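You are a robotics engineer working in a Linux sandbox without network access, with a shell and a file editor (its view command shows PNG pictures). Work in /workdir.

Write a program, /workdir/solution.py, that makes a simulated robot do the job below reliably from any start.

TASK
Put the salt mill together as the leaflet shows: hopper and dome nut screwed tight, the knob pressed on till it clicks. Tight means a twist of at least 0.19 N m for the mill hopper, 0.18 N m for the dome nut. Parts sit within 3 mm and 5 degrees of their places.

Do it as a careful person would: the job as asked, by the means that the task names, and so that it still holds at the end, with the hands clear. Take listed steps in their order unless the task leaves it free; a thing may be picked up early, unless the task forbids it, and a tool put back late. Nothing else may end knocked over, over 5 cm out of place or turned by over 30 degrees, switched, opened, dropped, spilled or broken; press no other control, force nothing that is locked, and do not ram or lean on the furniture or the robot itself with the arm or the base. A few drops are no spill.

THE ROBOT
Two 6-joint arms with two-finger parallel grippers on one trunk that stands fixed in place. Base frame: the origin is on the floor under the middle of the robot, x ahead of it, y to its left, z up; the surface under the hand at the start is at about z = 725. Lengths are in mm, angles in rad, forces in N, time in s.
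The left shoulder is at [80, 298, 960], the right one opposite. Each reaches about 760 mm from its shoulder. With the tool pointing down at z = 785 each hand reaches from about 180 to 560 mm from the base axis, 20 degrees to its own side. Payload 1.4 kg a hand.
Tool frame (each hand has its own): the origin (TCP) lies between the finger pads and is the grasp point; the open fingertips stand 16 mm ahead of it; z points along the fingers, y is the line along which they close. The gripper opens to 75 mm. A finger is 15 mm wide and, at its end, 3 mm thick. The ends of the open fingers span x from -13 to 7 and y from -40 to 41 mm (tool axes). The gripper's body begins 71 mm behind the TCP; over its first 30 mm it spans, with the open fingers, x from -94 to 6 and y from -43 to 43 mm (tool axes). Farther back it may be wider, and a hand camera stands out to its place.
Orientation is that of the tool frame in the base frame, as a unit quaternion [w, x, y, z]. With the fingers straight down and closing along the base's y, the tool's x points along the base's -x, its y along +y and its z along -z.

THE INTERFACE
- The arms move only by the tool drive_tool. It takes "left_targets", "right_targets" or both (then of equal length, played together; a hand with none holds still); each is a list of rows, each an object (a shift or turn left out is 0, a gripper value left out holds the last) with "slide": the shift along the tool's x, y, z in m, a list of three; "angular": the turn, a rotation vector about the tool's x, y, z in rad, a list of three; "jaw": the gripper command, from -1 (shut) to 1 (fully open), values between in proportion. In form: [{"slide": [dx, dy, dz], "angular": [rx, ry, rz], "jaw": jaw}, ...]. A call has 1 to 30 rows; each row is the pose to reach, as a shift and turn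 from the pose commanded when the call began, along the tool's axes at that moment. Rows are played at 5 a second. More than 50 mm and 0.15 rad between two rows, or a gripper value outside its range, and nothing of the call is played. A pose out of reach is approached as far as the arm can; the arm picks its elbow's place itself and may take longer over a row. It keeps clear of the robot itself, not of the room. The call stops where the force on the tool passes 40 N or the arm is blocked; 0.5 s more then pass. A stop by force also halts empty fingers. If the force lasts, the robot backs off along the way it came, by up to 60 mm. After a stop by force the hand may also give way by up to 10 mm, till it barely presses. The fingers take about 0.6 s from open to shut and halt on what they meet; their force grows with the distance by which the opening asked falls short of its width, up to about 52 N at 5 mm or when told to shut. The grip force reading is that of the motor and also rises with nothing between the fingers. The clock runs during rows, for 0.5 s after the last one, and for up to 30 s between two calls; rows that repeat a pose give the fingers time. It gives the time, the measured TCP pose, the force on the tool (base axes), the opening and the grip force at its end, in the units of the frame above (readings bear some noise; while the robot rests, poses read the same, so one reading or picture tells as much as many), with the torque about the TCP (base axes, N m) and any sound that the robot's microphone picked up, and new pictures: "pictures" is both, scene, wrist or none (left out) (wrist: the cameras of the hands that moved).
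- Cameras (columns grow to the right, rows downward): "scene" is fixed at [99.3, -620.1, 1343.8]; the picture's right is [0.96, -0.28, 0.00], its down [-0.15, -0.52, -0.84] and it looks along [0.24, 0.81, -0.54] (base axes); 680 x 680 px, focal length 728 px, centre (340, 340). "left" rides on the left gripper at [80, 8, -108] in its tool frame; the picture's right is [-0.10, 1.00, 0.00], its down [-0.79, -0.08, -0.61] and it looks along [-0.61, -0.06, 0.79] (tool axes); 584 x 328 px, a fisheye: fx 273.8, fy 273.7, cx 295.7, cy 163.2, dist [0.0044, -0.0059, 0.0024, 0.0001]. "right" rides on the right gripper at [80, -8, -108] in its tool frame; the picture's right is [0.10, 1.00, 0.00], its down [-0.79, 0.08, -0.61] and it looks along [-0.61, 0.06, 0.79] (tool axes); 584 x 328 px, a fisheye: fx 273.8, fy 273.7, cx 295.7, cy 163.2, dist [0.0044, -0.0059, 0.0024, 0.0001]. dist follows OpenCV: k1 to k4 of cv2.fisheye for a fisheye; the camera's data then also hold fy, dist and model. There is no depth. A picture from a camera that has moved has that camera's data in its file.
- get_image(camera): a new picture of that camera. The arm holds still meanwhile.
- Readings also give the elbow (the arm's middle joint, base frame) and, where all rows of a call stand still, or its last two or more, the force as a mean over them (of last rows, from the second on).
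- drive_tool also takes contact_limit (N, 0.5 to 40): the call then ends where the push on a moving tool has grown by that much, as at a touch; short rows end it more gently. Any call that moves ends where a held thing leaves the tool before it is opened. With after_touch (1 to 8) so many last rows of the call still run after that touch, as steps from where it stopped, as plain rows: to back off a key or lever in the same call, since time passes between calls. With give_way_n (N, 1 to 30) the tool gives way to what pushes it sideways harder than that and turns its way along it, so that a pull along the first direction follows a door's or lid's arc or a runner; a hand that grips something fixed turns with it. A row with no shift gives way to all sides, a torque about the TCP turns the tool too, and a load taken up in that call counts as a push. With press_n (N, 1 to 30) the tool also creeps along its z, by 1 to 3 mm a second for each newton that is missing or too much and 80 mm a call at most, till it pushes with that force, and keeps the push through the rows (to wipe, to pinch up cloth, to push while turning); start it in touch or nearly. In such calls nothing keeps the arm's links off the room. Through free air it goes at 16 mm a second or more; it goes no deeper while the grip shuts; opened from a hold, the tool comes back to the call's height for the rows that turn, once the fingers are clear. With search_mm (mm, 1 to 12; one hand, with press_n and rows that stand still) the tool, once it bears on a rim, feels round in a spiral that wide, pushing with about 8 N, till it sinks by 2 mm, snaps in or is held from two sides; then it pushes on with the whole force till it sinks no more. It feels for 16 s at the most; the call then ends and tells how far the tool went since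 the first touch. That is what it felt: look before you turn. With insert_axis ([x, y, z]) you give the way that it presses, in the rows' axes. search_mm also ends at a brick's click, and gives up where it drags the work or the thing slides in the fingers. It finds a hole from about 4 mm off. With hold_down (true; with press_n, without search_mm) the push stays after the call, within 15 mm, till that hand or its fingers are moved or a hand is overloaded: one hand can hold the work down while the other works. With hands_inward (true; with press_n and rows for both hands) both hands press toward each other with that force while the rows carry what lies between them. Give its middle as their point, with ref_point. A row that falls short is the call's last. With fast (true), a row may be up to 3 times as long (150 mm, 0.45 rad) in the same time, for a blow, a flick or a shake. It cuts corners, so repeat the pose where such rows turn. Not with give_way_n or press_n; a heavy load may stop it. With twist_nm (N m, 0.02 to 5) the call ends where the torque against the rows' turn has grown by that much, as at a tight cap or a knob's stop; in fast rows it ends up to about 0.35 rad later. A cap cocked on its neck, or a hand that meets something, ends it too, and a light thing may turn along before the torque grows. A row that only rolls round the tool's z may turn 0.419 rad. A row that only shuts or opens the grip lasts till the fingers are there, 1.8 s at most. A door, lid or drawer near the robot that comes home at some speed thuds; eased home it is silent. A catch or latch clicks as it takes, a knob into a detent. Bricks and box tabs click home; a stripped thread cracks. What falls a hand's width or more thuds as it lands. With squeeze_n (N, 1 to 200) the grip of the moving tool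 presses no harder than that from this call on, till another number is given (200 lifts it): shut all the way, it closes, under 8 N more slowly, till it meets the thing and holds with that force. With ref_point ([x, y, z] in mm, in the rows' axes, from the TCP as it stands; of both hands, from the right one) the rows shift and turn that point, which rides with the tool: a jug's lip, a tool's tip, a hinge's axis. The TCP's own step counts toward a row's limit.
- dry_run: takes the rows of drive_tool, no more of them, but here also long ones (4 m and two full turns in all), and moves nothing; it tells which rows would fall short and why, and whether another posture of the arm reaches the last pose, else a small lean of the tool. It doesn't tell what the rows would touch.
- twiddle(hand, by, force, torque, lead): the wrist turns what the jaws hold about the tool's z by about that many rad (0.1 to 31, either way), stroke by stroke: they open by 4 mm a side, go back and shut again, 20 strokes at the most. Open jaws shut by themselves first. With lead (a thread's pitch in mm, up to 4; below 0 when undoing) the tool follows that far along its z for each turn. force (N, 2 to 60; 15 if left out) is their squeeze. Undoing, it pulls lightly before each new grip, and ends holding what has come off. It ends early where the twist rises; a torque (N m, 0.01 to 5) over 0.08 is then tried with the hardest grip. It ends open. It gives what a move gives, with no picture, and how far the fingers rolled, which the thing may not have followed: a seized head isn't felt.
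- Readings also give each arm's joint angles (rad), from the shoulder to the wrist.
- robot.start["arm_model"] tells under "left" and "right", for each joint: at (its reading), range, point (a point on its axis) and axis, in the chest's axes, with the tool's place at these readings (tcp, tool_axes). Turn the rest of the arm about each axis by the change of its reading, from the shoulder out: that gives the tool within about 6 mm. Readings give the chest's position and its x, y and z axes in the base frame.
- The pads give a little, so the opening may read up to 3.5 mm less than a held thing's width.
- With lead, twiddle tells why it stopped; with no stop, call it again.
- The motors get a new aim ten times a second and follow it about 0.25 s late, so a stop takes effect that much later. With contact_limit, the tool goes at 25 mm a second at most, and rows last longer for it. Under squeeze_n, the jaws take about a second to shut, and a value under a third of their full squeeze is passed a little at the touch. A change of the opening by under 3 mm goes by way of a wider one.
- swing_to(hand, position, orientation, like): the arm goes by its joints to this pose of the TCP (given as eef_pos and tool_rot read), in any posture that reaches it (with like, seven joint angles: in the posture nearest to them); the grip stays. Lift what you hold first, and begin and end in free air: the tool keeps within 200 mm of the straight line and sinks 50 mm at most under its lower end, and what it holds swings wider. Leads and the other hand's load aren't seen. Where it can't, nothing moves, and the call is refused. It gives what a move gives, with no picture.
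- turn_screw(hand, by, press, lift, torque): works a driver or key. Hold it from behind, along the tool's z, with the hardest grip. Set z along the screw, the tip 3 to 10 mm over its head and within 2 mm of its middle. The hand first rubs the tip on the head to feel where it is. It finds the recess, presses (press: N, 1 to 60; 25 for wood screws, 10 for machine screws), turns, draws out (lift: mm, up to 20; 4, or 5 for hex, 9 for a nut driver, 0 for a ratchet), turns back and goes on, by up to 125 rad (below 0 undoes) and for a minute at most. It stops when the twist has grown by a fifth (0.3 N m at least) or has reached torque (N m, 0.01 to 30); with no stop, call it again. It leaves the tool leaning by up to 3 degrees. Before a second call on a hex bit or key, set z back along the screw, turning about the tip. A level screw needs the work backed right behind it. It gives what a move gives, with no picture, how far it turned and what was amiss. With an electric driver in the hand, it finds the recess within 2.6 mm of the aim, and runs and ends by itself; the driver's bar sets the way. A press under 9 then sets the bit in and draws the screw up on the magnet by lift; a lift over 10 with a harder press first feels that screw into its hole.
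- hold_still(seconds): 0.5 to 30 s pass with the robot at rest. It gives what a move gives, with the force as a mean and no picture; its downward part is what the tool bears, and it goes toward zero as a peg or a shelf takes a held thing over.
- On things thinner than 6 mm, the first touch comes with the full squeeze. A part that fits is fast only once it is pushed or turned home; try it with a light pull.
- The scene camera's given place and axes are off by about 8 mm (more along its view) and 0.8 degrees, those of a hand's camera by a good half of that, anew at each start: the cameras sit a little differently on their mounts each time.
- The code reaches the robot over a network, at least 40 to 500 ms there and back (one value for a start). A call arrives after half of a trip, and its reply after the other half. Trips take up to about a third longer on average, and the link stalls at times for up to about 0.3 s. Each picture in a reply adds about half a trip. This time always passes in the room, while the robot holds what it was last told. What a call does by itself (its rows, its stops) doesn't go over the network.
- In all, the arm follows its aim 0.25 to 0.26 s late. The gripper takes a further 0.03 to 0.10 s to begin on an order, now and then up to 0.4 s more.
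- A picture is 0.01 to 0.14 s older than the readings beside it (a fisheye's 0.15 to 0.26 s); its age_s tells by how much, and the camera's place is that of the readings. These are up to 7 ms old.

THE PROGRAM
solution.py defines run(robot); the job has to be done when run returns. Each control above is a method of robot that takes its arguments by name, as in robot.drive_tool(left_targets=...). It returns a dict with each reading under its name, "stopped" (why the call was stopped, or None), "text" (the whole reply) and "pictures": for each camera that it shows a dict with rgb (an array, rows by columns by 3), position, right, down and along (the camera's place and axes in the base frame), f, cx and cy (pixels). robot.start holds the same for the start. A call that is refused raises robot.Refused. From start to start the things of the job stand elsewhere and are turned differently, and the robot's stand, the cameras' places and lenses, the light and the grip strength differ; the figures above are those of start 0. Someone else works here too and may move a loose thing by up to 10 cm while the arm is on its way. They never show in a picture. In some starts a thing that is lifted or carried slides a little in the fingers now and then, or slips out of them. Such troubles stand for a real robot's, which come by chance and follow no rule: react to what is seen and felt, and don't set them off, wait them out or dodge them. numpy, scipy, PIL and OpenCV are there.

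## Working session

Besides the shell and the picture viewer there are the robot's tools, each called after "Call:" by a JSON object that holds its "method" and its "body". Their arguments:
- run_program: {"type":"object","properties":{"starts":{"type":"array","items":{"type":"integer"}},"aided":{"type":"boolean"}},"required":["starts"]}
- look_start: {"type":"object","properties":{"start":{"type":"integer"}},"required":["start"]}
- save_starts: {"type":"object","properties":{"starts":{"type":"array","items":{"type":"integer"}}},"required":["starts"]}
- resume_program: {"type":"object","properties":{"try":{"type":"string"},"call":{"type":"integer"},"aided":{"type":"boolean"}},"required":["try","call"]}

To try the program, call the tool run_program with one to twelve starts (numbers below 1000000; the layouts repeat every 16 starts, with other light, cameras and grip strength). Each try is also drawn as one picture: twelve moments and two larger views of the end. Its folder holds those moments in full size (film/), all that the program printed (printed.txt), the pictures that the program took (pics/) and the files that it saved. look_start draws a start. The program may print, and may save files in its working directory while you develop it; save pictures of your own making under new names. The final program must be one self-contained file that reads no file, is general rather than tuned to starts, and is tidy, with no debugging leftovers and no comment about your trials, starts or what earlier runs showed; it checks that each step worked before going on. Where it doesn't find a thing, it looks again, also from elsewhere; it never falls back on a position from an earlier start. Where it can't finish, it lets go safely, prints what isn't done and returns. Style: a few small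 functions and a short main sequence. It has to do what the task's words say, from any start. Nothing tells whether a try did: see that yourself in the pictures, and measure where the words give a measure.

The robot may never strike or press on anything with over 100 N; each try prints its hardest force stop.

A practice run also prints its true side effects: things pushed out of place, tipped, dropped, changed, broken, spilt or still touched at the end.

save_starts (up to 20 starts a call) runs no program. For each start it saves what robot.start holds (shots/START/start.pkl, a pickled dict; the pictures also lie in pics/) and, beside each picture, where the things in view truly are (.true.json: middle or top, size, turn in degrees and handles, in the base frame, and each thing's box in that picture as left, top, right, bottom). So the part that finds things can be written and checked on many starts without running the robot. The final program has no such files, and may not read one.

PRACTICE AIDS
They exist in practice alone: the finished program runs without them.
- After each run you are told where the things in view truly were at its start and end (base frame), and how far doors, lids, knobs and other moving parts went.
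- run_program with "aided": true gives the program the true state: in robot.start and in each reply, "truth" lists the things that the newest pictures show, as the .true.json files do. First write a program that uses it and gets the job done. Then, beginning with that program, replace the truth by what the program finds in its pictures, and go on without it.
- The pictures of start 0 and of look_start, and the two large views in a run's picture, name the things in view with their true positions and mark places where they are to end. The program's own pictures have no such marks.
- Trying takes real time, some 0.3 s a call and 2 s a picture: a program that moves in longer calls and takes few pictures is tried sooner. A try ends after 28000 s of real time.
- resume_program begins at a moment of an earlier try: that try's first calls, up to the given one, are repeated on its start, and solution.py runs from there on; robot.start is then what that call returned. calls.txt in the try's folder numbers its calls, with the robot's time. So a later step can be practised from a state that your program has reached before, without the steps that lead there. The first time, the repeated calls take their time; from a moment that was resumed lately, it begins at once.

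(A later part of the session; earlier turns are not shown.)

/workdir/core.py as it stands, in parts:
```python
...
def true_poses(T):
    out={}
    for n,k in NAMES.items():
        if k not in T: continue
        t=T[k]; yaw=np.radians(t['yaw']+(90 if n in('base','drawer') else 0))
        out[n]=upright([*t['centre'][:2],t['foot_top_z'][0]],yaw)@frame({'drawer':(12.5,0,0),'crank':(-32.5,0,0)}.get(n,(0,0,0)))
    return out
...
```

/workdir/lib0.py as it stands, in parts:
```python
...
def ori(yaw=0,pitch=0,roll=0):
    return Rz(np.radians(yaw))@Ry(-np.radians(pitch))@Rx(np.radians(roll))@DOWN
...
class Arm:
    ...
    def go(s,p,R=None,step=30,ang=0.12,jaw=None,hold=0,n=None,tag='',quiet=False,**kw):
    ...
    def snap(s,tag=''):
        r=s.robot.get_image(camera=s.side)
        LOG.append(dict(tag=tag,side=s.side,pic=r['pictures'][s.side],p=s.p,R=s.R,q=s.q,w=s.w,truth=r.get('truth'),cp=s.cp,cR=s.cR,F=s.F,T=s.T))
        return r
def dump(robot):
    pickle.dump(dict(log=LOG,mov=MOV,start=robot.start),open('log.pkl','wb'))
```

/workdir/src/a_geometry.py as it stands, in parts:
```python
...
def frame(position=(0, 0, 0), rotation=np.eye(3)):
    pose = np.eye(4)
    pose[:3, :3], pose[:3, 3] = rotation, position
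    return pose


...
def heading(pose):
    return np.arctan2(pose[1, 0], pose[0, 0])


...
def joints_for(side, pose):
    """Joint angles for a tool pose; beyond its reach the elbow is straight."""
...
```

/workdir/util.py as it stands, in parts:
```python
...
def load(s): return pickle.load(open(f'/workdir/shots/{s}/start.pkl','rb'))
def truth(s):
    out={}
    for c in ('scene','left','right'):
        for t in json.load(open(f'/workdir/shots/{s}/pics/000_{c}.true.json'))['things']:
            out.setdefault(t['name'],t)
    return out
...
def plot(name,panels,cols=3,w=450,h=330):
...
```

```bash
cd /workdir; cat lib0.py core.py util.py; cat e5.py
```

```text
import pickle, time
import numpy as np, cv2
from scipy.spatial.transform import Rotation as Rot
np.set_printoptions(precision=2, suppress=True, linewidth=200)
def quat_R(q): return Rot.from_quat([q[1],q[2],q[3],q[0]]).as_matrix()
def R_quat(R):
    q=Rot.from_matrix(R).as_quat(); return [float(q[3]),float(q[0]),float(q[1]),float(q[2])]
def rv(R): return Rot.from_matrix(R).as_rotvec()
def ex(v): return Rot.from_rotvec(v).as_matrix()
def Rx(a): c,s=np.cos(a),np.sin(a); return np.array([[1,0,0],[0,c,-s],[0,s,c]])
def Ry(a): c,s=np.cos(a),np.sin(a); return np.array([[c,0,s],[0,1,0],[-s,0,c]])
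def Rz(a): c,s=np.cos(a),np.sin(a); return np.array([[c,-s,0],[s,c,0],[0,0,1]])
DOWN=np.diag([-1.,1,-1])
def ori(yaw=0,pitch=0,roll=0):
    return Rz(np.radians(yaw))@Ry(-np.radians(pitch))@Rx(np.radians(roll))@DOWN
SG={'left':-1,'right':1}
LO=np.array([-2.583,-1.535,0.30,-1.535,0.035,-2.059]); HI=np.array([3.019,2.059,3.054,1.535,3.106,2.059])
def chain(side,q):
    s=SG[side]; P=[];A=[];Rs=[]
    p=np.array([60.,-300*s,960]); R=np.eye(3)
    for off,ax,rot in (((0,0,0),(0,0,s),Rz(s*q[0])),((20,0,0),(0,1,0),Ry(q[1])),((0,0,264),(0,1,0),Ry(q[2])),((-60,0,245),(0,1,0),Ry(q[3])),((0,0,73.9),(s,0,0),Rx(s*(q[4]-np.pi/2))),((0,0,0),(0,0,s),Rz(s*q[5]))):
        p=p+R@off; P.append(p); A.append(R@ax); R=R@rot; Rs.append(R)
    return p+R@(44,0,166.4),R,np.array(P),np.array(A),Rs
def fk(side,q): return chain(side,q)[:2]
def jac(side,q):
    p,R,P,A,_=chain(side,q); return np.vstack([np.cross(A,p-P).T,A.T])
def ik(side,p,R):
    s=SG[side]; w=np.array(p,float)-R@(44,0,166.4)-(60,-300*s,960); az=np.arctan2(w[1],w[0])
    Q=Rz(-az)@R; b=-np.arcsin(np.clip(Q[1,2],-1,1)); ph=np.arctan2(Q[0,2],Q[2,2])%(2*np.pi)
    M=Rx(-b)@Ry(-ph)@Q; c=np.arctan2(M[1,0],M[0,0])
    r=np.hypot(w[0],w[1])-20-73.9*np.sin(ph); z=w[2]-73.9*np.cos(ph); l2=np.hypot(60,245)
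    k=(r*r+z*z-264**2-l2**2)/(2*264*l2)
    if abs(k)>1: return None
    e=np.arccos(k); q2=np.arctan2(r,z)-np.arctan2(l2*np.sin(e),264+l2*np.cos(e)); q3=e+np.arctan2(60,245)
    q=np.array([s*az,q2,q3,ph-q2-q3,np.pi/2+s*b,s*c])
    return q if (q>LO).all() and (q<HI).all() else None
LOG=[];MOV=[]
class Arm:
    def __init__(s,robot,side):
        s.robot=robot; s.side=side; s.take(robot.start); s.cp=s.p.copy(); s.cR=s.R.copy()
    def take(s,r):
        s.r=r; s.p=np.array(r[s.side+'_eef_pos'],float); s.R=quat_R(r[s.side+'_tool_rot'])
        s.q=np.delete(r[s.side+'_joint angles'],2); s.F=np.array(r[s.side+'_force']); s.T=np.array(r[s.side+'_torque']); s.w=r[s.side+'_grip_width']
    def rows(s,p,R,step=30,ang=0.12,jaw=None,n=None):
        d=s.cR.T@(np.array(p,float)-s.cp); a=rv(s.cR.T@R)
        n=n or int(max(1,np.ceil(np.linalg.norm(d)/step),np.ceil(np.linalg.norm(a)/ang)))
        out=[]
        for i in range(1,n+1):
            row={'slide':(d*i/n/1000).tolist(),'angular':(a*i/n).tolist()}
            if jaw is not None: row['jaw']=jaw
            out.append(row)
        return out
    def go(s,p,R=None,step=30,ang=0.12,jaw=None,hold=0,n=None,tag='',quiet=False,**kw):
        R=s.cR if R is None else R
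        rows=s.rows(p,R,step,ang,jaw,n); rows+= [rows[-1]]*hold
        r=s.robot.drive_tool(**{s.side+'_targets':rows},**kw)
        s.take(r); s.cp=np.array(p,float); s.cR=R.copy()
        MOV.append(dict(tag=tag,side=s.side,cp=s.cp,cR=s.cR,p=s.p,R=s.R,q=s.q,F=s.F,T=s.T,t=r['time_s'],stop=r['stopped']))
        if not quiet or r['stopped']: print(s.side,tag,'t',r['time_s'],'cmd',s.cp,'err',s.p-s.cp,np.degrees(rv(s.R@R.T)),'F',s.F,'w',s.w,'stop',r['stopped'])
        if r['stopped'] and 'now the measured' in r['stopped']: s.cp=s.p.copy(); s.cR=s.R.copy()
        return r
    def swing(s,p,R):
        r=s.robot.swing_to(hand=s.side,position=[float(x) for x in p],orientation=R_quat(R)); s.take(r); s.cp=np.array(p,float); s.cR=quat_R(R_quat(R)); return r
    def snap(s,tag=''):
        r=s.robot.get_image(camera=s.side)
        LOG.append(dict(tag=tag,side=s.side,pic=r['pictures'][s.side],p=s.p,R=s.R,q=s.q,w=s.w,truth=r.get('truth'),cp=s.cp,cR=s.cR,F=s.F,T=s.T))
        return r
def dump(robot):
    pickle.dump(dict(log=LOG,mov=MOV,start=robot.start),open('log.pkl','wb'))
from util import *
import time,sys,glob
exec(''.join(open(f).read() for f in sorted(glob.glob('/workdir/src/[a-c]_*.py'))))
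np.set_printoptions(precision=2,suppress=True,linewidth=200)
def draw(v,pts_list,z,box=None,col=(0,255,0),gamma=1.0):
    u0,v0,u1,v1=box or (0,0,584,328)
    im=cv2.warpAffine(v.rgb,np.array([[z,0,-z*u0],[0,z,-z*v0]],float),(int(z*(u1-u0)),int(z*(v1-v0))),flags=cv2.INTER_CUBIC)
    if gamma!=1: im=(255*(im/255)**gamma).astype(np.uint8)
    for P in pts_list:
        for p in (v.pixels(np.asarray(P,float))-[u0,v0])*z: cv2.circle(im,tuple(int(round(x*16)) for x in p),10,col,-1,cv2.LINE_AA,4)
    return im
def side_view(v,c,w,z0,z1,s=5,gamma=0.8):
    "rectify onto the vertical plane through c that faces the camera; grid in mm"
    d=unit(np.r_[c[:2]-v.pose[:2,3],0]); r=np.cross(d,UP)
    a,b=np.meshgrid(np.arange(-w*s,w*s)/s,z1-np.arange((z1-z0)*s)/s)
    P=np.r_[c[:2],0]+a[...,None]*r+b[...,None]*UP; uv=v.pixels(P).astype(np.float32)
    return (255*(cv2.remap(v.rgb,uv[...,0],uv[...,1],cv2.INTER_CUBIC)/255)**gamma).astype(np.uint8)
def top_view(v,c,w,s=5,yaw=0,gamma=0.8):
    a,b=np.meshgrid(np.arange(-w*s,w*s)/s,np.arange(-w*s,w*s)/s)
    P=apply(upright(c,yaw),np.stack([-b,-a,0*a],-1)); uv=v.pixels(P).astype(np.float32)
    return (255*(cv2.remap(v.rgb,uv[...,0],uv[...,1],cv2.INTER_CUBIC)/255)**gamma).astype(np.uint8)
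def plane_view(v,o,ea,eb,a0,a1,b0,b1,s,gamma=0.8,tick=10,lines=False):
    a,b=np.meshgrid(a0+np.arange(int((a1-a0)*s))/s,b1-np.arange(int((b1-b0)*s))/s)
    uv=v.pixels(np.asarray(o,float)+a[...,None]*np.asarray(ea)+b[...,None]*np.asarray(eb)).astype(np.float32)
    im=(255*(cv2.remap(v.rgb,uv[...,0],uv[...,1],cv2.INTER_CUBIC)/255)**gamma).astype(np.uint8)
    A=range(int(np.ceil(a0/tick))*tick,int(a1)+1,tick); B=range(int(np.ceil(b0/tick))*tick,int(b1)+1,tick)
    for x in A:
        for y in B: cv2.circle(im,(int(round((x-a0)*s)),int(round((b1-y)*s))),1,(0,255,0),-1)
        if x%(2*tick)==0: cv2.putText(im,str(x),(int((x-a0)*s)-8,12),0,0.38,(0,0,255))
    for y in B:
        if y%(2*tick)==0: cv2.putText(im,str(y),(2,int((b1-y)*s)+4),0,0.38,(0,0,255))
    return im
NAMES={'base':'salt mill base','drawer':'mill drawer','burr ring':'burr ring','spindle':'mill spindle','spindle rest':'spindle rest','hopper':'mill hopper','lid':'hopper lid','collar':'thrust collar','crank':'mill crank','dome nut':'dome nut','knob':'crank knob'}
def true_poses(T):
    out={}
    for n,k in NAMES.items():
        if k not in T: continue
        t=T[k]; yaw=np.radians(t['yaw']+(90 if n in('base','drawer') else 0))
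        out[n]=upright([*t['centre'][:2],t['foot_top_z'][0]],yaw)@frame({'drawer':(12.5,0,0),'crank':(-32.5,0,0)}.get(n,(0,0,0)))
    return out
def crop(v,shape,pose,others=(),n=200,gamma=0.8):
    P,px,_=outline(shape,pose,v,others)
    if not len(P): return np.zeros((n,n,3),np.uint8)
    c=(px.max(0)+px.min(0))/2; r=(px.max(0)-px.min(0)).max()/2*1.2+4
    return cv2.resize(draw(v,[P],n/2/r,(c[0]-r,c[1]-r,c[0]+r,c[1]+r),gamma=gamma),(n,n))
import pickle, json, numpy as np, cv2
def load(s): return pickle.load(open(f'/workdir/shots/{s}/start.pkl','rb'))
def truth(s):
    out={}
    for c in ('scene','left','right'):
        for t in json.load(open(f'/workdir/shots/{s}/pics/000_{c}.true.json'))['things']:
            out.setdefault(t['name'],t)
    return out
def save(name,rgb,z=1):
    if z!=1: rgb=cv2.resize(rgb,None,fx=z,fy=z,interpolation=cv2.INTER_CUBIC)
    cv2.imwrite(f'/workdir/v/{name}.png',rgb[...,::-1])
def camR(p): return np.array([p['right'],p['down'],p['along']],float).T
def proj(p,X,R=None,t=None):
    R=camR(p) if R is None else R; t=np.array(p['position']) if t is None else t
    c=(np.asarray(X,float)-t)@R
    if p.get('model')=='fisheye':
        r=np.hypot(c[...,0],c[...,1]); th=np.arctan2(r,c[...,2]); k=p['dist']
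        d=th*(1+k[0]*th**2+k[1]*th**4+k[2]*th**6+k[3]*th**8)/np.maximum(r,1e-9)
        return np.stack([p['f']*c[...,0]*d+p['cx'],p['fy']*c[...,1]*d+p['cy']],-1)
    return np.stack([p['f']*c[...,0]/c[...,2]+p['cx'],p['f']*c[...,1]/c[...,2]+p['cy']],-1)
def ray(p,uv,R=None):
    R=camR(p) if R is None else R
    uv=np.asarray(uv,float)
    x=(uv[...,0]-p['cx'])/p['f']; y=(uv[...,1]-p['cy'])/p.get('fy',p['f'])
    if p.get('model')=='fisheye':
        d=np.hypot(x,y); th=d.copy(); k=p['dist']
        for _ in range(5): th=d/(1+k[0]*th**2+k[1]*th**4+k[2]*th**6+k[3]*th**8)
        s=np.sin(th)/np.maximum(d,1e-9); c=np.stack([x*s,y*s,np.cos(th)],-1)
    else:
        c=np.stack([x,y,np.ones_like(x)],-1); c/=np.linalg.norm(c,axis=-1,keepdims=True)
    return c@R.T
def hit(p,uv,z):
    d=ray(p,uv); o=np.array(p['position']); return o+d*((z-o[2])/d[...,2:3])
def plot(name,panels,cols=3,w=450,h=330):
    ims=[]
    for title,series in panels:
        im=np.full((h,w,3),255,np.uint8)
        xs=np.concatenate([s[0] for s in series]); ys=np.concatenate([s[1] for s in series])
        x0,x1,y0,y1=xs.min(),xs.max()+1e-9,ys.min(),ys.max()+1e-9
        for k,s in enumerate(series):
            P=np.stack([15+(np.array(s[0])-x0)/(x1-x0)*(w-30),h-15-(np.array(s[1])-y0)/(y1-y0)*(h-45)],1).astype(np.int32)
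            col=[(200,0,0),(0,0,220),(0,150,0),(200,130,0),(150,0,150),(0,150,150)][k%6]
            if len(s)<3: cv2.polylines(im,[P],False,col,1)
            for p in P: cv2.circle(im,tuple(int(v) for v in p),2,col,-1)
        cv2.putText(im,f'{title} x[{x0:.3g},{x1:.3g}] y[{y0:.3g},{y1:.3g}]',(5,15),0,0.45,(0,0,0))
        cv2.rectangle(im,(0,0),(w-1,h-1),(150,150,150)); ims.append(im)
    while len(ims)%cols: ims.append(np.full((h,w,3),255,np.uint8))
    save(name,np.vstack([np.hstack(ims[i:i+cols]) for i in range(0,len(ims),cols)]))
def grid(name,ims,cols=2,z=1):
    ims=list(ims)
    while len(ims)%cols: ims.append(np.zeros_like(ims[0]))
    save(name,np.vstack([np.hstack(ims[i:i+cols]) for i in range(0,len(ims),cols)]),z)
def run(robot):
    R=Arm(robot,'right'); L=Arm(robot,'left')
    T={t['name']:t for t in robot.start['truth']}; B=np.array(T['salt mill base']['centre']); B[2]=0
    def both(tag):
        L.snap(tag); r=robot.get_image(camera='right'); LOG[-1]['other']=dict(pic=r['pictures']['right'],w=R.w)
    L.go([300,300,1000],ori(0,0))
    R.go([330,-110,930],ori(0,0),hold=3)
    for p,o in (([330,100,950],(-80,30)),([330,70,1010],(-90,30)),([280,80,1050],(-60,50))):
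        L.go(p,ori(*o),hold=3); both('hand')
    L.go([330,120,980],ori(-90,35),hold=3)
    R.go([330,-110,930],ori(90,0),hold=3); both('hand')
    R.go([330,-110,930],ori(45,0),hold=3,jaw=-0.3); both('hand')
    R.go([330,-110,930],ori(-70,0),hold=3,jaw=1); both('hand')
    L.go([300,300,1000],ori(0,0))
    def look(A,name,h,views,z0=880):
        c=np.array(T[name]['centre']); c[2]=725+h
        for yaw,pitch,dx in views:
            A.go([A.cp[0],A.cp[1],max(z0,A.cp[2])],quiet=True)
            Q=ori(yaw,pitch); p=c+Rz(np.radians(yaw))@[dx,0,0]
            A.go([p[0],p[1],max(z0,p[2])],Q,quiet=True); A.go(p,Q,hold=3,quiet=True); A.snap(name)
    look(R,'thrust collar',25,[(0,0,10),(60,25,0),(-40,-20,10)],830)
    look(R,'dome nut',30,[(20,0,10),(40,35,-10),(80,-15,10)],830)
    look(R,'mill crank',40,[(0,-15,20),(30,35,-15),(70,0,10)],830)
    look(R,'hopper lid',35,[(0,15,10),(-20,35,0),(10,45,-30)],830)
    look(R,'crank knob',45,[(0,25,10),(20,40,-10)],830)
    R.go([400,-150,850]); R.go([250,-380,1020],ori(0,0),quiet=True)
    L.go([300,200,950])
    look(L,'mill hopper',75,[(-20,0,30),(-60,25,0),(0,-20,50)],900)
    look(L,'burr ring',40,[(0,0,5),(-20,20,0),(-20,-12,5)],900)
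    look(L,'mill spindle',150,[(0,10,0),(-20,45,-20),(20,45,-20)],900)
    look(L,'mill spindle',100,[(10,50,-40),(30,50,-40)],900)
    look(L,'mill drawer',70,[(0,0,0),(20,-20,0),(40,15,-10)],900)
    L.go([300,200,950])
    dump(robot)
```

View /workdir/start0/pics/000_scene.png

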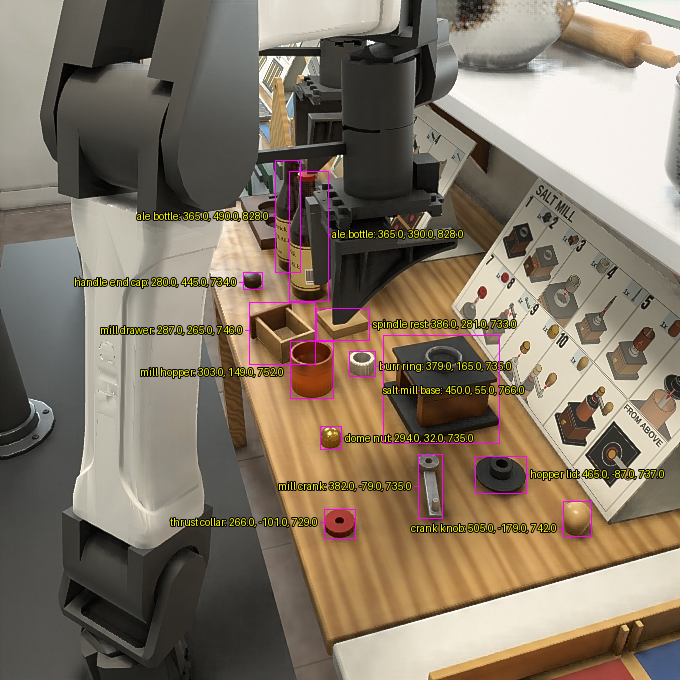

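```bash
cd /workdir; ls v runs/007_start0 runs/007_start0/film; cat t4.py t5.py; python3 -c "
from core import *
for s in range(16):
    P=true_poses(truth(s))
    print(s,' '.join(f'{n[:7]}({p[0,3]:.0f},{p[1,3]:.0f}'+(f',{np.degrees(heading(p)):.0f})' if n in ('drawer','crank','spindle rest') else ')') for n,p in P.items() if n!='spindle'))
"
```

```text
runs/007_start0:
calls.txt
film
film.png
log.pkl
pics
printed.txt
solution.py

runs/007_start0/film:
00_0s.png
01_20s.png
02_35s.png
03_52s.png
04_70s.png
05_83s.png
06_101s.png
07_114s.png
08_136s.png
09_161s.png
10_181s.png
11_206s.png

v:
a.png
leaf10.png
leaf3.png
sc0.png
sc1.png
sc2.png
sc3.png
wr.png
from core import *
S,V,W=pickle.load(open('cal0.pkl','rb')); T=truth(0); off=np.array([-11.5,1.5,0])
def C(name): return np.array(T[name]['centre'])+off
def top(i,name,h,r,s,yaw=0): c=C(name); R=turn(2,np.radians(yaw)); return plane_view(W[i],[c[0],c[1],725+h],R@[0,-1,0],R@[1,0,0],-r,r,-r,r,s,0.7,5)
def side(i,name,r,s,z0=-10):
    c=C(name); v=W[i]; d=unit(np.r_[c[:2]-v.pose[:2,3],0]); return plane_view(v,[c[0],c[1],725],np.cross(d,UP),UP,-r,r,z0,z0+2*r,s,0.7,5)
B=C('salt mill base')
ims=[side(29,'mill spindle',25,8,85),side(30,'mill spindle',25,8,85),side(29,'mill spindle',50,4,0),side(27,'mill spindle',66.67,3,0),
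 top(22,'mill hopper',55,40,5),top(22,'mill hopper',0,40,5),top(32,'mill drawer',36,66.67,3,-74),top(33,'mill drawer',36,66.67,3,-74),
 top(34,'salt mill base',74,66.67,3),top(39,'salt mill base',82,33.34,6),plane_view(W[38],[B[0]-45,B[1],725],[0,-1,0],UP,-66.67,66.67,-30,103.34,3,0.6,5),plane_view(W[13],[B[0]-45,B[1],725],[0,-1,0],UP,-66.67,66.67,-30,103.34,3,0.6,5)]
grid('a',[i[:400,:400] for i in ims],4)
from core import *
S,V,W=pickle.load(open('cal0.pkl','rb')); T=true_poses(truth(0))
for v in V+W: v.tones=cv2.GaussianBlur(np.sqrt(v.rgb.astype(np.float32) + 10), (0, 0), 0.6)
G={n:moved(p,[-11.5,1.5,0]) for n,p in T.items()}; ims=[]
for n in G:
    oth=[(SHAPES[k],G[k]) for k in G if k!=n]; sp=np.array([2,2,1.5,0,0,0.03*(n in('base','drawer','crank','spindle rest'))])
    for nm,vs in (('R',[v for v in V if v.side=='right']),('L',[v for v in V if v.side=='left']),('close',[w for w in W if np.linalg.norm(w.pose[:3,3]-G[n][:3,3])<260 and w.tag!='hand'])):
        t=time.time(); p,q=fit(SHAPES[n],G[n],vs,sp,oth); print(n,nm,len(vs),p[:3,3]-T[n][:3,3],'%.1f q %.2f t %.1f'%(np.degrees(wrap(heading(p)-heading(T[n]))),q,time.time()-t))
    G[n]=p
    vs=[w for w in W if w.tag in (NAMES[n],n) or (n=='spindle rest' and w.tag=='mill spindle')]
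    ims+=[crop(v,SHAPES[n],p,oth,260) for v in (vs[0],vs[-2] if len(vs)>2 else vs[-1])]
grid('a',ims,6)
pickle.dump((S,V,W),open('cal0.pkl','wb')); pickle.dump(G,open('G0.pkl','wb'))
0 base(450,55) drawer(290,253,-74) burr ri(379,165) spindle(386,281,-80) hopper(303,149) lid(465,-87) collar(266,-101) crank(392,-48,-107) dome nu(294,32) knob(505,-179)
1 base(550,-45) drawer(465,100,104) burr ri(552,51) spindle(568,190,-101) hopper(373,249) lid(365,41) collar(461,-284) crank(485,-212,-172) dome nu(354,-151) knob(424,-43)
2 base(600,5) drawer(464,104,7) burr ri(579,133) hopper(399,5) lid(620,-117) collar(441,-67) crank(490,-163,13) dome nu(508,209) knob(417,-143)
3 base(500,5) drawer(390,130,0) burr ri(521,164) hopper(354,215) lid(363,-94) collar(537,-201) crank(395,-220,19) dome nu(304,60) knob(326,-189)
4 base(500,155) drawer(374,288,52) burr ri(540,279) spindle(523,370,-101) hopper(412,396) lid(366,82) collar(366,157) crank(455,28,-110) dome nu(319,-75) knob(383,-38)
5 base(500,5) drawer(334,34,173) burr ri(527,161) hopper(317,297) lid(492,-139) collar(374,-248) crank(423,-196,90) dome nu(335,-171) knob(385,-69)
6 base(600,5) drawer(466,164,128) burr ri(656,101) spindle(618,200,-117) hopper(471,-74) lid(570,-121) collar(422,-192) crank(437,58,-23) dome nu(517,-204) knob(460,-248)
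7 base(500,55) drawer(365,145,-14) burr ri(480,157) spindle(471,279,-66) hopper(386,291) lid(437,-97) collar(308,-45) crank(342,36,25) dome nu(296,231) knob(314,-159)
8 base(500,5) drawer(353,109,3) burr ri(510,104) spindle(473,211,-92) hopper(333,275) lid(294,-6) collar(412,-202) crank(337,-145,26) dome nu(541,-111) knob(362,30)
9 base(500,105) drawer(357,108,172) burr ri(537,215) spindle(515,310,-68) hopper(423,242) lid(435,-4) collar(539,-77) crank(469,-110,150) dome nu(368,25) knob(317,15)
10 base(500,105) drawer(339,117,163) burr ri(480,230) spindle(525,314,-82) hopper(372,343) lid(403,-1) collar(508,-21) crank(395,-75,2) dome nu(340,16) knob(311,-113)
11 base(450,-45) drawer(364,89,-3) burr ri(482,71) spindle(463,146,-75) hopper(247,-127) lid(445,-221) collar(454,-302) crank(334,-227,86) dome nu(280,-244) knob(310,-33)
12 base(550,5) drawer(435,201,37) burr ri(613,127) spindle(540,202,-99) hopper(372,-60) lid(397,-228) collar(400,-145) crank(473,-180,-79) dome nu(609,-132) knob(389,59)
13 base(450,55) drawer(281,133,-178) burr ri(483,190) spindle(398,204,-84) hopper(347,299) lid(321,46) collar(255,-44) crank(430,-37,-18) dome nu(286,-149) knob(347,-70)
14 base(550,55) drawer(423,145,-78) burr ri(581,158) spindle(560,256,-105) hopper(432,307) lid(461,-65) collar(578,-80) crank(409,-165,1) dome nu(385,-63) knob(432,50)
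15 base(450,5) drawer(310,129,1) burr ri(492,116) spindle(400,236,-129) hopper(298,216) lid(406,-145) collar(289,-228) crank(345,-25,146) dome nu(294,-164) knob(295,-99)
```

View /workdir/v/leaf10.png

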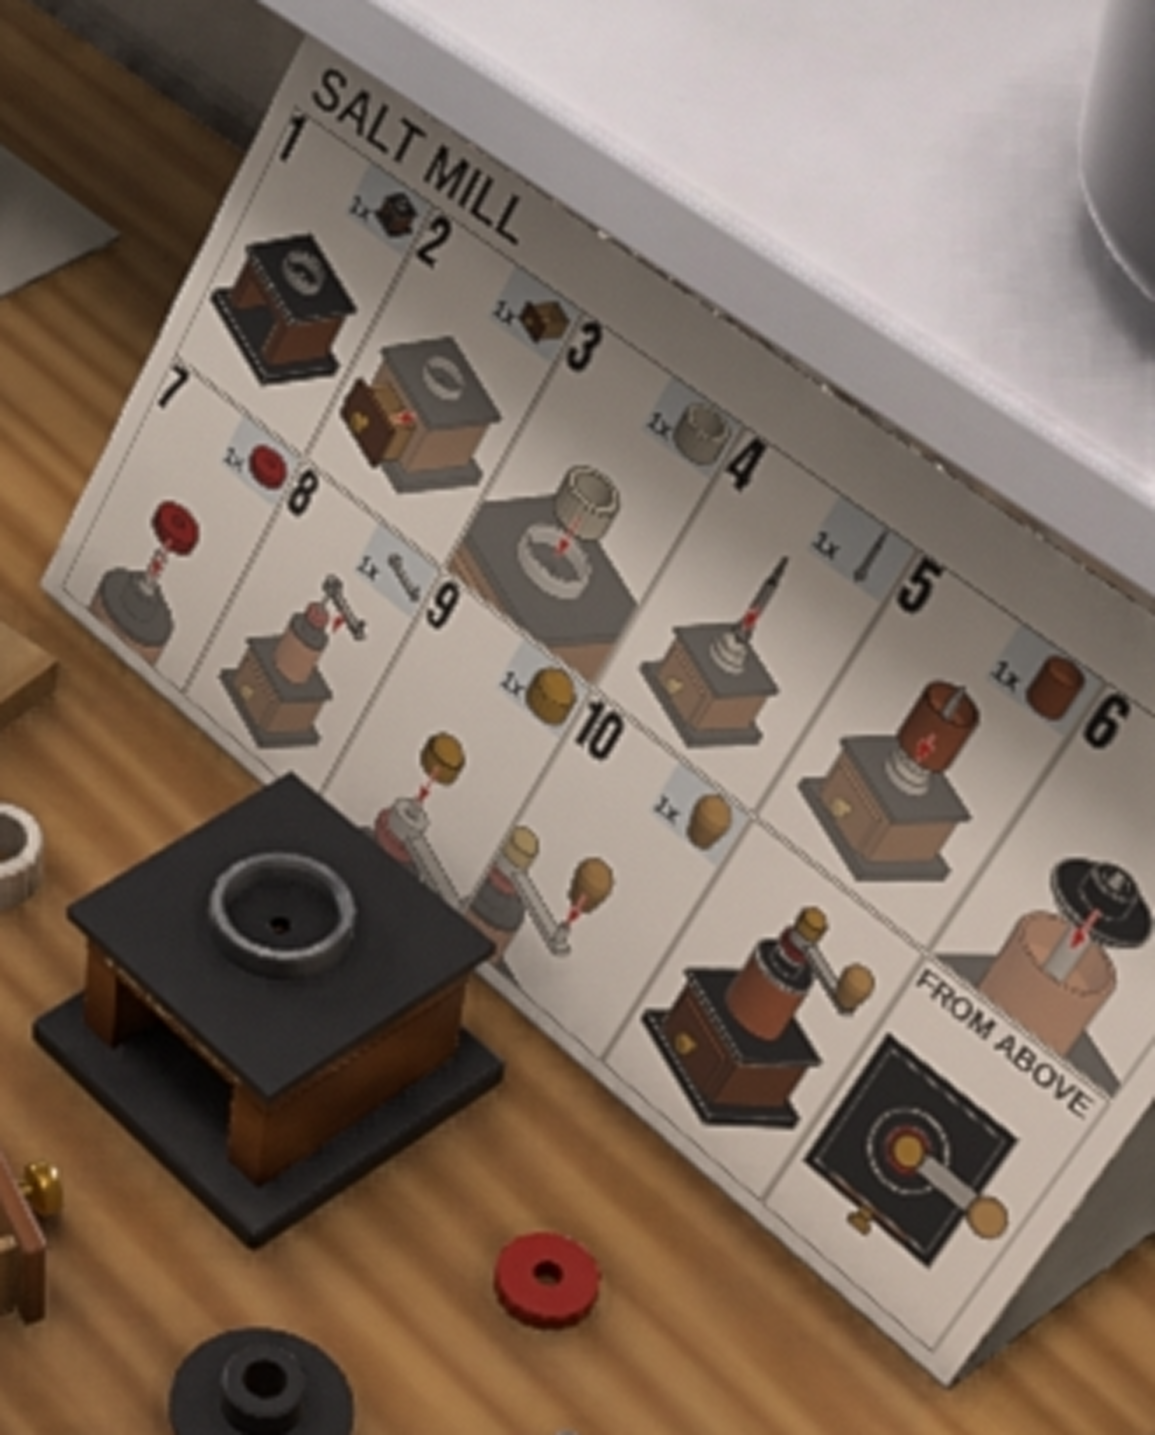

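```bash
cd /workdir; python3 -c "
import json
d=json.load(open('shots/0/pics/000_scene.true.json'))
print({k:v for k,v in d.items() if k!='things'})
for t in d['things']: print(t)
"; cat runs/006_start0/printed.txt | head -40
```

```text
{'time_s': 0.0}
{'name': 'mill drawer', 'centre': [287.0, 265.0, 746.0], 'size': [70.0, 103.0, 42.0], 'yaw': -164.0, 'tilt': 0, 'foot_top_z': [725.0, 767.0], 'box': [249, 302, 315, 364]}
{'name': 'burr ring', 'centre': [379.0, 165.0, 735.0], 'size': [36.0, 36.0, 20.0], 'yaw': -90.0, 'tilt': 0, 'foot_top_z': [725.0, 745.0], 'box': [349, 351, 375, 376]}
{'name': 'mill spindle', 'centre': [386.0, 281.0, 791.0], 'size': [24.0, 24.0, 121.0], 'yaw': -80.0, 'tilt': 0, 'foot_top_z': [731.0, 852.0]}
{'name': 'hopper lid', 'centre': [465.0, -87.0, 737.0], 'size': [58.0, 58.0, 24.0], 'yaw': -145.0, 'tilt': 0, 'foot_top_z': [725.0, 749.0], 'box': [475, 456, 526, 493]}
{'name': 'thrust collar', 'centre': [266.0, -101.0, 729.0], 'size': [34.0, 34.0, 9.0], 'yaw': 71.0, 'tilt': 0, 'foot_top_z': [725.0, 734.0], 'box': [324, 509, 355, 538]}
{'name': 'mill crank', 'centre': [382.0, -79.0, 735.0], 'size': [90.0, 25.0, 20.0], 'yaw': -107.0, 'tilt': 0, 'foot_top_z': [725.0, 745.0], 'box': [418, 454, 442, 518]}
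{'name': 'mill hopper', 'centre': [303.0, 149.0, 752.0], 'size': [58.0, 58.0, 55.0], 'yaw': 112.0, 'tilt': 0, 'foot_top_z': [725.0, 780.0], 'box': [290, 341, 333, 398]}
{'name': 'dome nut', 'centre': [294.0, 32.0, 735.0], 'size': [26.0, 26.0, 20.0], 'yaw': -20.0, 'tilt': 0, 'foot_top_z': [725.0, 745.0], 'box': [320, 426, 341, 449]}
{'name': 'crank knob', 'centre': [505.0, -179.0, 742.0], 'size': [29.0, 29.0, 34.0], 'yaw': -73.0, 'tilt': 0, 'foot_top_z': [725.0, 759.0], 'box': [563, 501, 591, 536]}
{'name': 'ale bottle', 'centre': [365.0, 390.0, 828.0], 'size': [60.0, 60.0, 206.0], 'yaw': -104.0, 'tilt': 0, 'foot_top_z': [725.0, 931.0], 'box': [289, 171, 328, 301]}
{'name': 'ale bottle', 'centre': [470.0, 390.0, 828.0], 'size': [60.0, 60.0, 206.0], 'yaw': -95.0, 'tilt': 0, 'foot_top_z': [725.0, 931.0]}
{'name': 'spindle rest', 'centre': [386.0, 281.0, 733.0], 'size': [60.0, 60.0, 16.0], 'yaw': -80.0, 'tilt': 0, 'foot_top_z': [725.0, 741.0], 'box': [316, 308, 369, 340]}
{'name': 'ale bottle', 'centre': [365.0, 490.0, 828.0], 'size': [60.0, 60.0, 206.0], 'yaw': -82.0, 'tilt': 0, 'foot_top_z': [725.0, 931.0], 'box': [275, 160, 300, 272]}
{'name': 'ale bottle', 'centre': [470.0, 490.0, 828.0], 'size': [60.0, 60.0, 206.0], 'yaw': -70.0, 'tilt': 0, 'foot_top_z': [725.0, 931.0]}
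{'name': 'handle end cap', 'centre': [280.0, 445.0, 734.0], 'size': [30.0, 30.0, 19.0], 'yaw': -90.0, 'tilt': 0, 'foot_top_z': [725.0, 744.0], 'box': [243, 272, 262, 289]}
{'name': 'salt mill base', 'centre': [450.0, 55.0, 766.0], 'size': [116.0, 116.0, 82.0], 'yaw': -90.0, 'tilt': 0, 'foot_top_z': [725.0, 807.0], 'box': [383, 335, 499, 443]}
left  t 4.8 cmd [330. 120. 930.] err [-4.6  0.2 -0.3] [ 0.29  2.17 -0.73] F [ 4.2 -2.6  2.1] w 75.2 stop None
left  t 7.2 cmd [440.  55. 880.] err [-4.3  0.   5.1] [-0.08 -0.83  0.49] F [-6.2  3.  -2.2] w 75.2 stop None
left  t 9.5 cmd [460.  55. 850.] err [-8.3 -0.9  4.9] [-0.35  0.48 -1.02] F [-5.7  2.9 -0.3] w 75.2 stop None
left  t 12.2 cmd [460.  55. 835.] err [-1.2 -0.4  6.6] [-0.08 -0.97  0.42] F [-8.3  5.1  0. ] w 75.2 stop None
left  t 15.1 cmd [430.  55. 850.] err [-0.3  0.9 -8.1] [ 0.75  1.7  -0.64] F [ 5.8 -2.3 -2.3] w 75.2 stop None
left  t 17.2 cmd [390.  55. 840.] err [-1.9  0.8 -7.1] [ 0.74  1.28 -0.85] F [ 4.2 -3.2 -1.8] w 75.2 stop None
left  t 19.7 cmd [450.  55. 850.] err [ 0.9 -0.7  6.2] [-0.67 -1.51  0.77] F [-7.1  3.4 -0.5] w 75.2 stop None
left  t 25.4 cmd [442.95  55.63 795.94] err [ 4.25 -1.93 21.46] [-0.56 -1.26  0.35] F [ 0.8 -0.2  8.9] w 75.0 stop None
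left  t 27.6 cmd [442.95  55.63 770.94] err [ 4.55 -1.83 47.66] [-0.87 -1.19  0.16] F [-0.7  0.9  1.7] w 74.8 stop stopped in row 5 (left hand): the force on the tool changed by as much as was asked; the commanded pose now lies on the row's line, as far along as the tool got
left  t 30.1 cmd [442.95  55.63 770.94] err [ 2.75 -4.63 47.76] [-1.45 -0.8  -0.07] F [-1.   1.1  0.3] w 46.1 stop None
left  t 31.8 cmd [442.95  55.63 780.94] err [ 2.55 -4.73 38.46] [-1.45 -0.8  -0.07] F [-1.2  1.2 -2.5] w 46.1 stop None
[([450.0, 55.0, 766.0], -90.0, 0)]
left  t 33.5 cmd [442.95  55.63 790.94] err [ 2.05 -4.53 28.96] [-1.42 -0.69 -0.08] F [-5.5  3.1 -8.4] w 46.1 stop None
[([450.0, 55.0, 766.0], -90.0, 0)]
left  t 35.2 cmd [442.95  55.63 800.94] err [-6.45  1.67 19.36] [-0.09  1.6   0.03] F [ -5.1   3.1 -10.3] w 46.1 stop None
[([440.0, 62.0, 766.0], -90.0, 0)]
left  t 36.9 cmd [442.95  55.63 810.94] err [-13.05   5.67   9.76] [1.03 3.11 0.15] F [ -3.6   2.9 -15.1] w 46.1 stop None
[([433.0, 66.0, 766.0], -90.0, 0)]
left  t 38.6 cmd [442.95  55.63 820.94] err [-19.35   9.77   1.56] [2.07 4.73 0.08] F [ -3.7   2.5 -13.9] w 46.1 stop None
[([426.0, 71.0, 767.0], -90.0, 1)]
left  t 40.3 cmd [442.95  55.63 830.94] err [-21.55  11.07  -3.94] [2.53 5.56 0.1 ] F [ -3.7   2.  -15.7] w 46.1 stop None
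[([423.0, 73.0, 772.0], -90.0, 2)]
left  t 42.1 cmd [442.95  55.63 840.94] err [-20.25  10.07  -5.84] [2.74 5.87 0.14] F [ -2.7   2.2 -15.6] w 46.1 stop None
[([424.0, 72.0, 780.0], -90.0, 2)]
left  t 44.3 cmd [442.95  55.63 770.94] err [-16.35   7.77  46.96] [1.52 4.05 0.17] F [ 2.9 -2.2  6.2] w 46.1 stop None
left  t 46.4 cmd [442.95  55.63 770.94] err [ 4.15 -3.93 48.06] [-1.34 -1.06  0.3 ] F [ 2.5 -1.   2.1] w 75.1 stop None
left  t 47.8 cmd [402.95  55.63 850.94] err [ 7.95 -5.73 46.16] [-1.94 -2.02 -0.58] F [ 4.6 -1.9 -0.9] w 75.1 stop None
```

```bash
cd /workdir; cat e4.py; cat > e6.py <<'EOF'
def run(robot):
    R=Arm(robot,'right'); L=Arm(robot,'left')
    def base():
        r=L.snap(); print([(t['centre'],t['yaw'],t['tilt']) for t in r['truth'] if t['name']=='salt mill base'])
    R.go([250,-250,1000])
    L.go([330,120,930],ori(-30,20))
    L.go([440,57,860],ori(-30,20),hold=2)
    L.go([443,56,812],hold=2,step=10)
    L.go([443,56,812],jaw=-1,hold=5)
    base()
    for k in range(1,8):
        L.go([443-k*17,56-k*6,822],step=5); base()
    L.go(L.p,step=10); base()
    L.go(L.cp,jaw=1,hold=4)
    L.go(L.cp+[0,0,100]); base()
    dump(robot)
EOF
cat lib0.py e6.py > solution.py
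```

```text
def settle(A,p,R,n=3):
    A.go(p,R,hold=1,quiet=True)
    for i in range(n):
        A.go(A.cp+0.9*(np.array(p)-A.p),ex(0.9*rv(R@A.R.T))@A.cR,quiet=True)
def run(robot):
    R=Arm(robot,'right'); L=Arm(robot,'left')
    T={t['name']:t for t in robot.start['truth']}; B=np.array(T['salt mill base']['centre']); B[2]=0
    R.go([250,-380,1020],ori(0,0),quiet=True)
    L.go([330,120,930],ori(-20,20))
    for p,o in (([-10,0,880],(-30,20)),([10,0,850],(-10,20)),([10,0,835],(-40,15)),([-20,0,850],(-20,45)),([-60,0,840],(-10,50))):
        L.go(B+p,ori(*o),hold=3); L.snap('base')
    L.go(B+[0,0,850],ori(-30,20))
    settle(L,B+[-3,0,830],ori(-30,20)); L.snap('base')
    L.go(L.cp+[0,0,-22],hold=2); L.snap('pre')
    L.go(L.cp+[0,0,-25],contact_limit=4,step=4); L.snap('pre')
    L.go(L.cp,jaw=-1,hold=5); L.snap('grip')
    for i in range(7):
        r=L.go(L.cp+[0,0,10],hold=2); r=L.snap('lift')
        print([(t['centre'],t['yaw'],t['tilt']) for t in r['truth'] if 'mill base' in t['name']])
    L.go(L.cp+[0,0,-70],hold=2); L.go(L.cp,jaw=1,hold=3); L.go(L.cp+[-40,0,80])
    dump(robot)
```

Call:
{"method": "run_program", "body": {"starts": [0], "aided": true}}

```text
start 0: the program ran to its end; ended at 30 s after 25 calls; force stops 0; side effects: none; picture: runs/008_start0/film.png
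truly, at the start (base frame, mm): mill drawer middle [287.0, 265.0, 746.0], turned -164.0 degrees; burr ring middle [379.0, 165.0, 735.0], turned -90.0 degrees; mill spindle middle [386.0, 281.0, 791.0], turned -80.0 degrees; hopper lid middle [465.0, -87.0, 737.0], turned -145.0 degrees; thrust collar middle [266.0, -101.0, 729.0], turned 71.0 degrees; mill crank middle [382.0, -79.0, 735.0], turned -107.0 degrees; mill hopper middle [303.0, 149.0, 752.0], turned 112.0 degrees; dome nut middle [294.0, 32.0, 735.0], turned -20.0 degrees; crank knob middle [505.0, -179.0, 742.0], turned -73.0 degrees; ale bottle middle [365.0, 390.0, 828.0], turned -104.0 degrees; ale bottle middle [470.0, 390.0, 828.0], turned -95.0 degrees; spindle rest middle [386.0, 281.0, 733.0], turned -80.0 degrees; ale bottle middle [365.0, 490.0, 828.0], turned -82.0 degrees; ale bottle middle [470.0, 490.0, 828.0], turned -70.0 degrees; handle end cap middle [280.0, 445.0, 734.0], turned -90.0 degrees; salt mill base middle [450.0, 55.0, 766.0], turned -90.0 degrees
truly, at the end (base frame, mm): mill drawer middle [287.0, 265.0, 746.0], turned -164.0 degrees; burr ring middle [379.0, 165.0, 735.0], turned -90.0 degrees; mill spindle middle [386.0, 281.0, 791.0], turned -80.0 degrees; hopper lid middle [465.0, -87.0, 737.0], turned -145.0 degrees; thrust collar middle [266.0, -101.0, 729.0], turned 71.0 degrees; mill crank middle [382.0, -79.0, 735.0], turned -107.0 degrees; mill hopper middle [303.0, 149.0, 752.0], turned 112.0 degrees; dome nut middle [294.0, 32.0, 735.0], turned -20.0 degrees; crank knob middle [505.0, -179.0, 742.0], turned -73.0 degrees; salt mill base middle [370.0, 26.0, 766.0], turned -86.0 degrees; leaflet middle [634.0, 41.0, 830.0], turned -93.0 degrees; spindle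 rest middle [386.0, 281.0, 733.0], turned -80.0 degrees; ale bottle middle [365.0, 390.0, 828.0], turned -104.0 degrees; ale bottle middle [470.0, 390.0, 828.0], turned -95.0 degrees; serving bowl middle [685.0, -115.0, 1105.0], turned 90.0 degrees; linen tray middle [548.0, -437.0, 762.0], turned -90.0 degrees
right  t 1.9 cmd [ 250. -250. 1000.] err [-1.6  1.2  0. ] [-0.24  0.81 -1.72] F [3.6 1.7 2.7] w 75.1 stop None
left  t 3.8 cmd [330. 120. 930.] err [-6.   1.1 -2.5] [0.43 2.52 0.65] F [ 4.4 -2.9  1.7] w 75.2 stop None
left  t 6.0 cmd [440.  57. 860.] err [-8.7 -0.6  4.3] [-0.26  0.52  0.15] F [-5.8  2.6 -1.6] w 75.2 stop None
left  t 8.2 cmd [443.  56. 812.] err [ 0.5 -4.9 10.6] [-0.97 -0.85  0.1 ] F [-0.5 -0.8  2.2] w 75.2 stop None
left  t 10.3 cmd [443.  56. 812.] err [ 1.3 -4.1 10.4] [-0.86 -0.88  0.12] F [-1.2 -0.2  3.6] w 45.9 stop None
[([450.0, 55.0, 766.0], -90.0, 0)]
left  t 12.4 cmd [426.  50. 822.] err [15.7 -1.1  1.3] [-1.32 -1.87 -0.18] F [8.  0.1 1. ] w 45.9 stop None
[([450.0, 55.0, 766.0], -90.0, 0)]
left  t 14.3 cmd [409.  44. 822.] err [27.3  5.8  1.4] [-1.12 -3.5   2.34] F [11.4  0.6 -0.9] w 45.9 stop None
[([446.0, 58.0, 766.0], -87.0, 0)]
left  t 16.2 cmd [392.  38. 822.] err [37.4 11.1  3.6] [-0.34 -5.35  3.97] F [11.2  0.2 -1.1] w 45.9 stop None
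[([443.0, 59.0, 769.0], -85.0, 2)]
left  t 18.1 cmd [375.  32. 822.] err [45.1 15.5  6.9] [ 1.17 -7.32  4.65] F [11.5  2.6 -1.5] w 45.9 stop None
[([438.0, 59.0, 773.0], -85.0, 7)]
left  t 20.2 cmd [358.  26. 822.] err [46.4 12.8  8.1] [ 1.8  -8.48  4.09] F [10.5  1.3  0.9] w 45.9 stop None
[([421.0, 49.0, 774.0], -85.0, 8)]
left  t 22.0 cmd [341.  20. 822.] err [36.3  3.7  4. ] [-0.24 -5.88  3.29] F [ 9.  -0.7 -2. ] w 45.9 stop None
[([391.0, 34.0, 769.0], -85.0, 3)]
left  t 24.0 cmd [324.  14. 822.] err [35.3  2.5  2.8] [-0.61 -5.76  3.48] F [10.6 -3.3 -7.6] w 45.9 stop None
[([374.0, 27.0, 768.0], -85.0, 2)]
left  t 25.9 cmd [359.3  16.5 824.8] err [ 1.4  1.9 -2.4] [ 0.35 -1.55  3.13] F [-4.3  2.8 -3. ] w 45.9 stop None
[([370.0, 26.0, 766.0], -86.0, 0)]
left  t 28.4 cmd [359.3  16.5 824.8] err [-1.6  0.3 -0.7] [-0.05 -0.24  0.58] F [-3.8  3.3 -1. ] w 75.0 stop None
left  t 29.9 cmd [359.3  16.5 924.8] err [  2.   -2.9 -11.3] [ 0.02 -0.02  0.47] F [-0.3  0.  -1.9] w 75.0 stop None
[([370.0, 26.0, 766.0], -86.0, 0)]
```

```bash
cd /workdir; cat e2.py; cat > t6.py <<'EOF'
from core import *
D=pickle.load(open('runs/004_start0/log.pkl','rb'))['mov']
print(len(D),set(m['tag'] for m in D))
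A=np.array([joints_for(m['side'],frame(m['cp'],m['cR'])) for m in D]); Q=np.array([joints_for(m['side'],frame(m['p'],m['R'])) for m in D])
n=np.arange(len(D))
plot('a',[(f'j{j+1}',[(n,1000*(A[:,j]-A[3,j])),(n,1000*(Q[:,j]-A[3,j]))]) for j in range(6)],cols=2,w=700,h=300)
EOF
python3 t6.py
```

```text
def run(robot):
    A=Arm(robot,'right'); L=Arm(robot,'left')
    r=A.swing([330,-200,900],ori(10,15)); print(r['text'])
    c0=ik('right',A.cp,A.cR)
    for k in list(range(0,16))+list(range(16,-16,-1))+list(range(-16,1)):
        A.go(*fk('right',c0+k*0.003),tag='ramp',quiet=True)
    for k in (30,-30,10,-10,20,0):
        A.go(*fk('right',c0+k*0.003),tag='step',quiet=True)
        for i in range(3): A.go(*fk('right',c0+k*0.003),tag='wait',quiet=True)
    dump(robot)
89 {'wait', 'step', 'ramp'}
```

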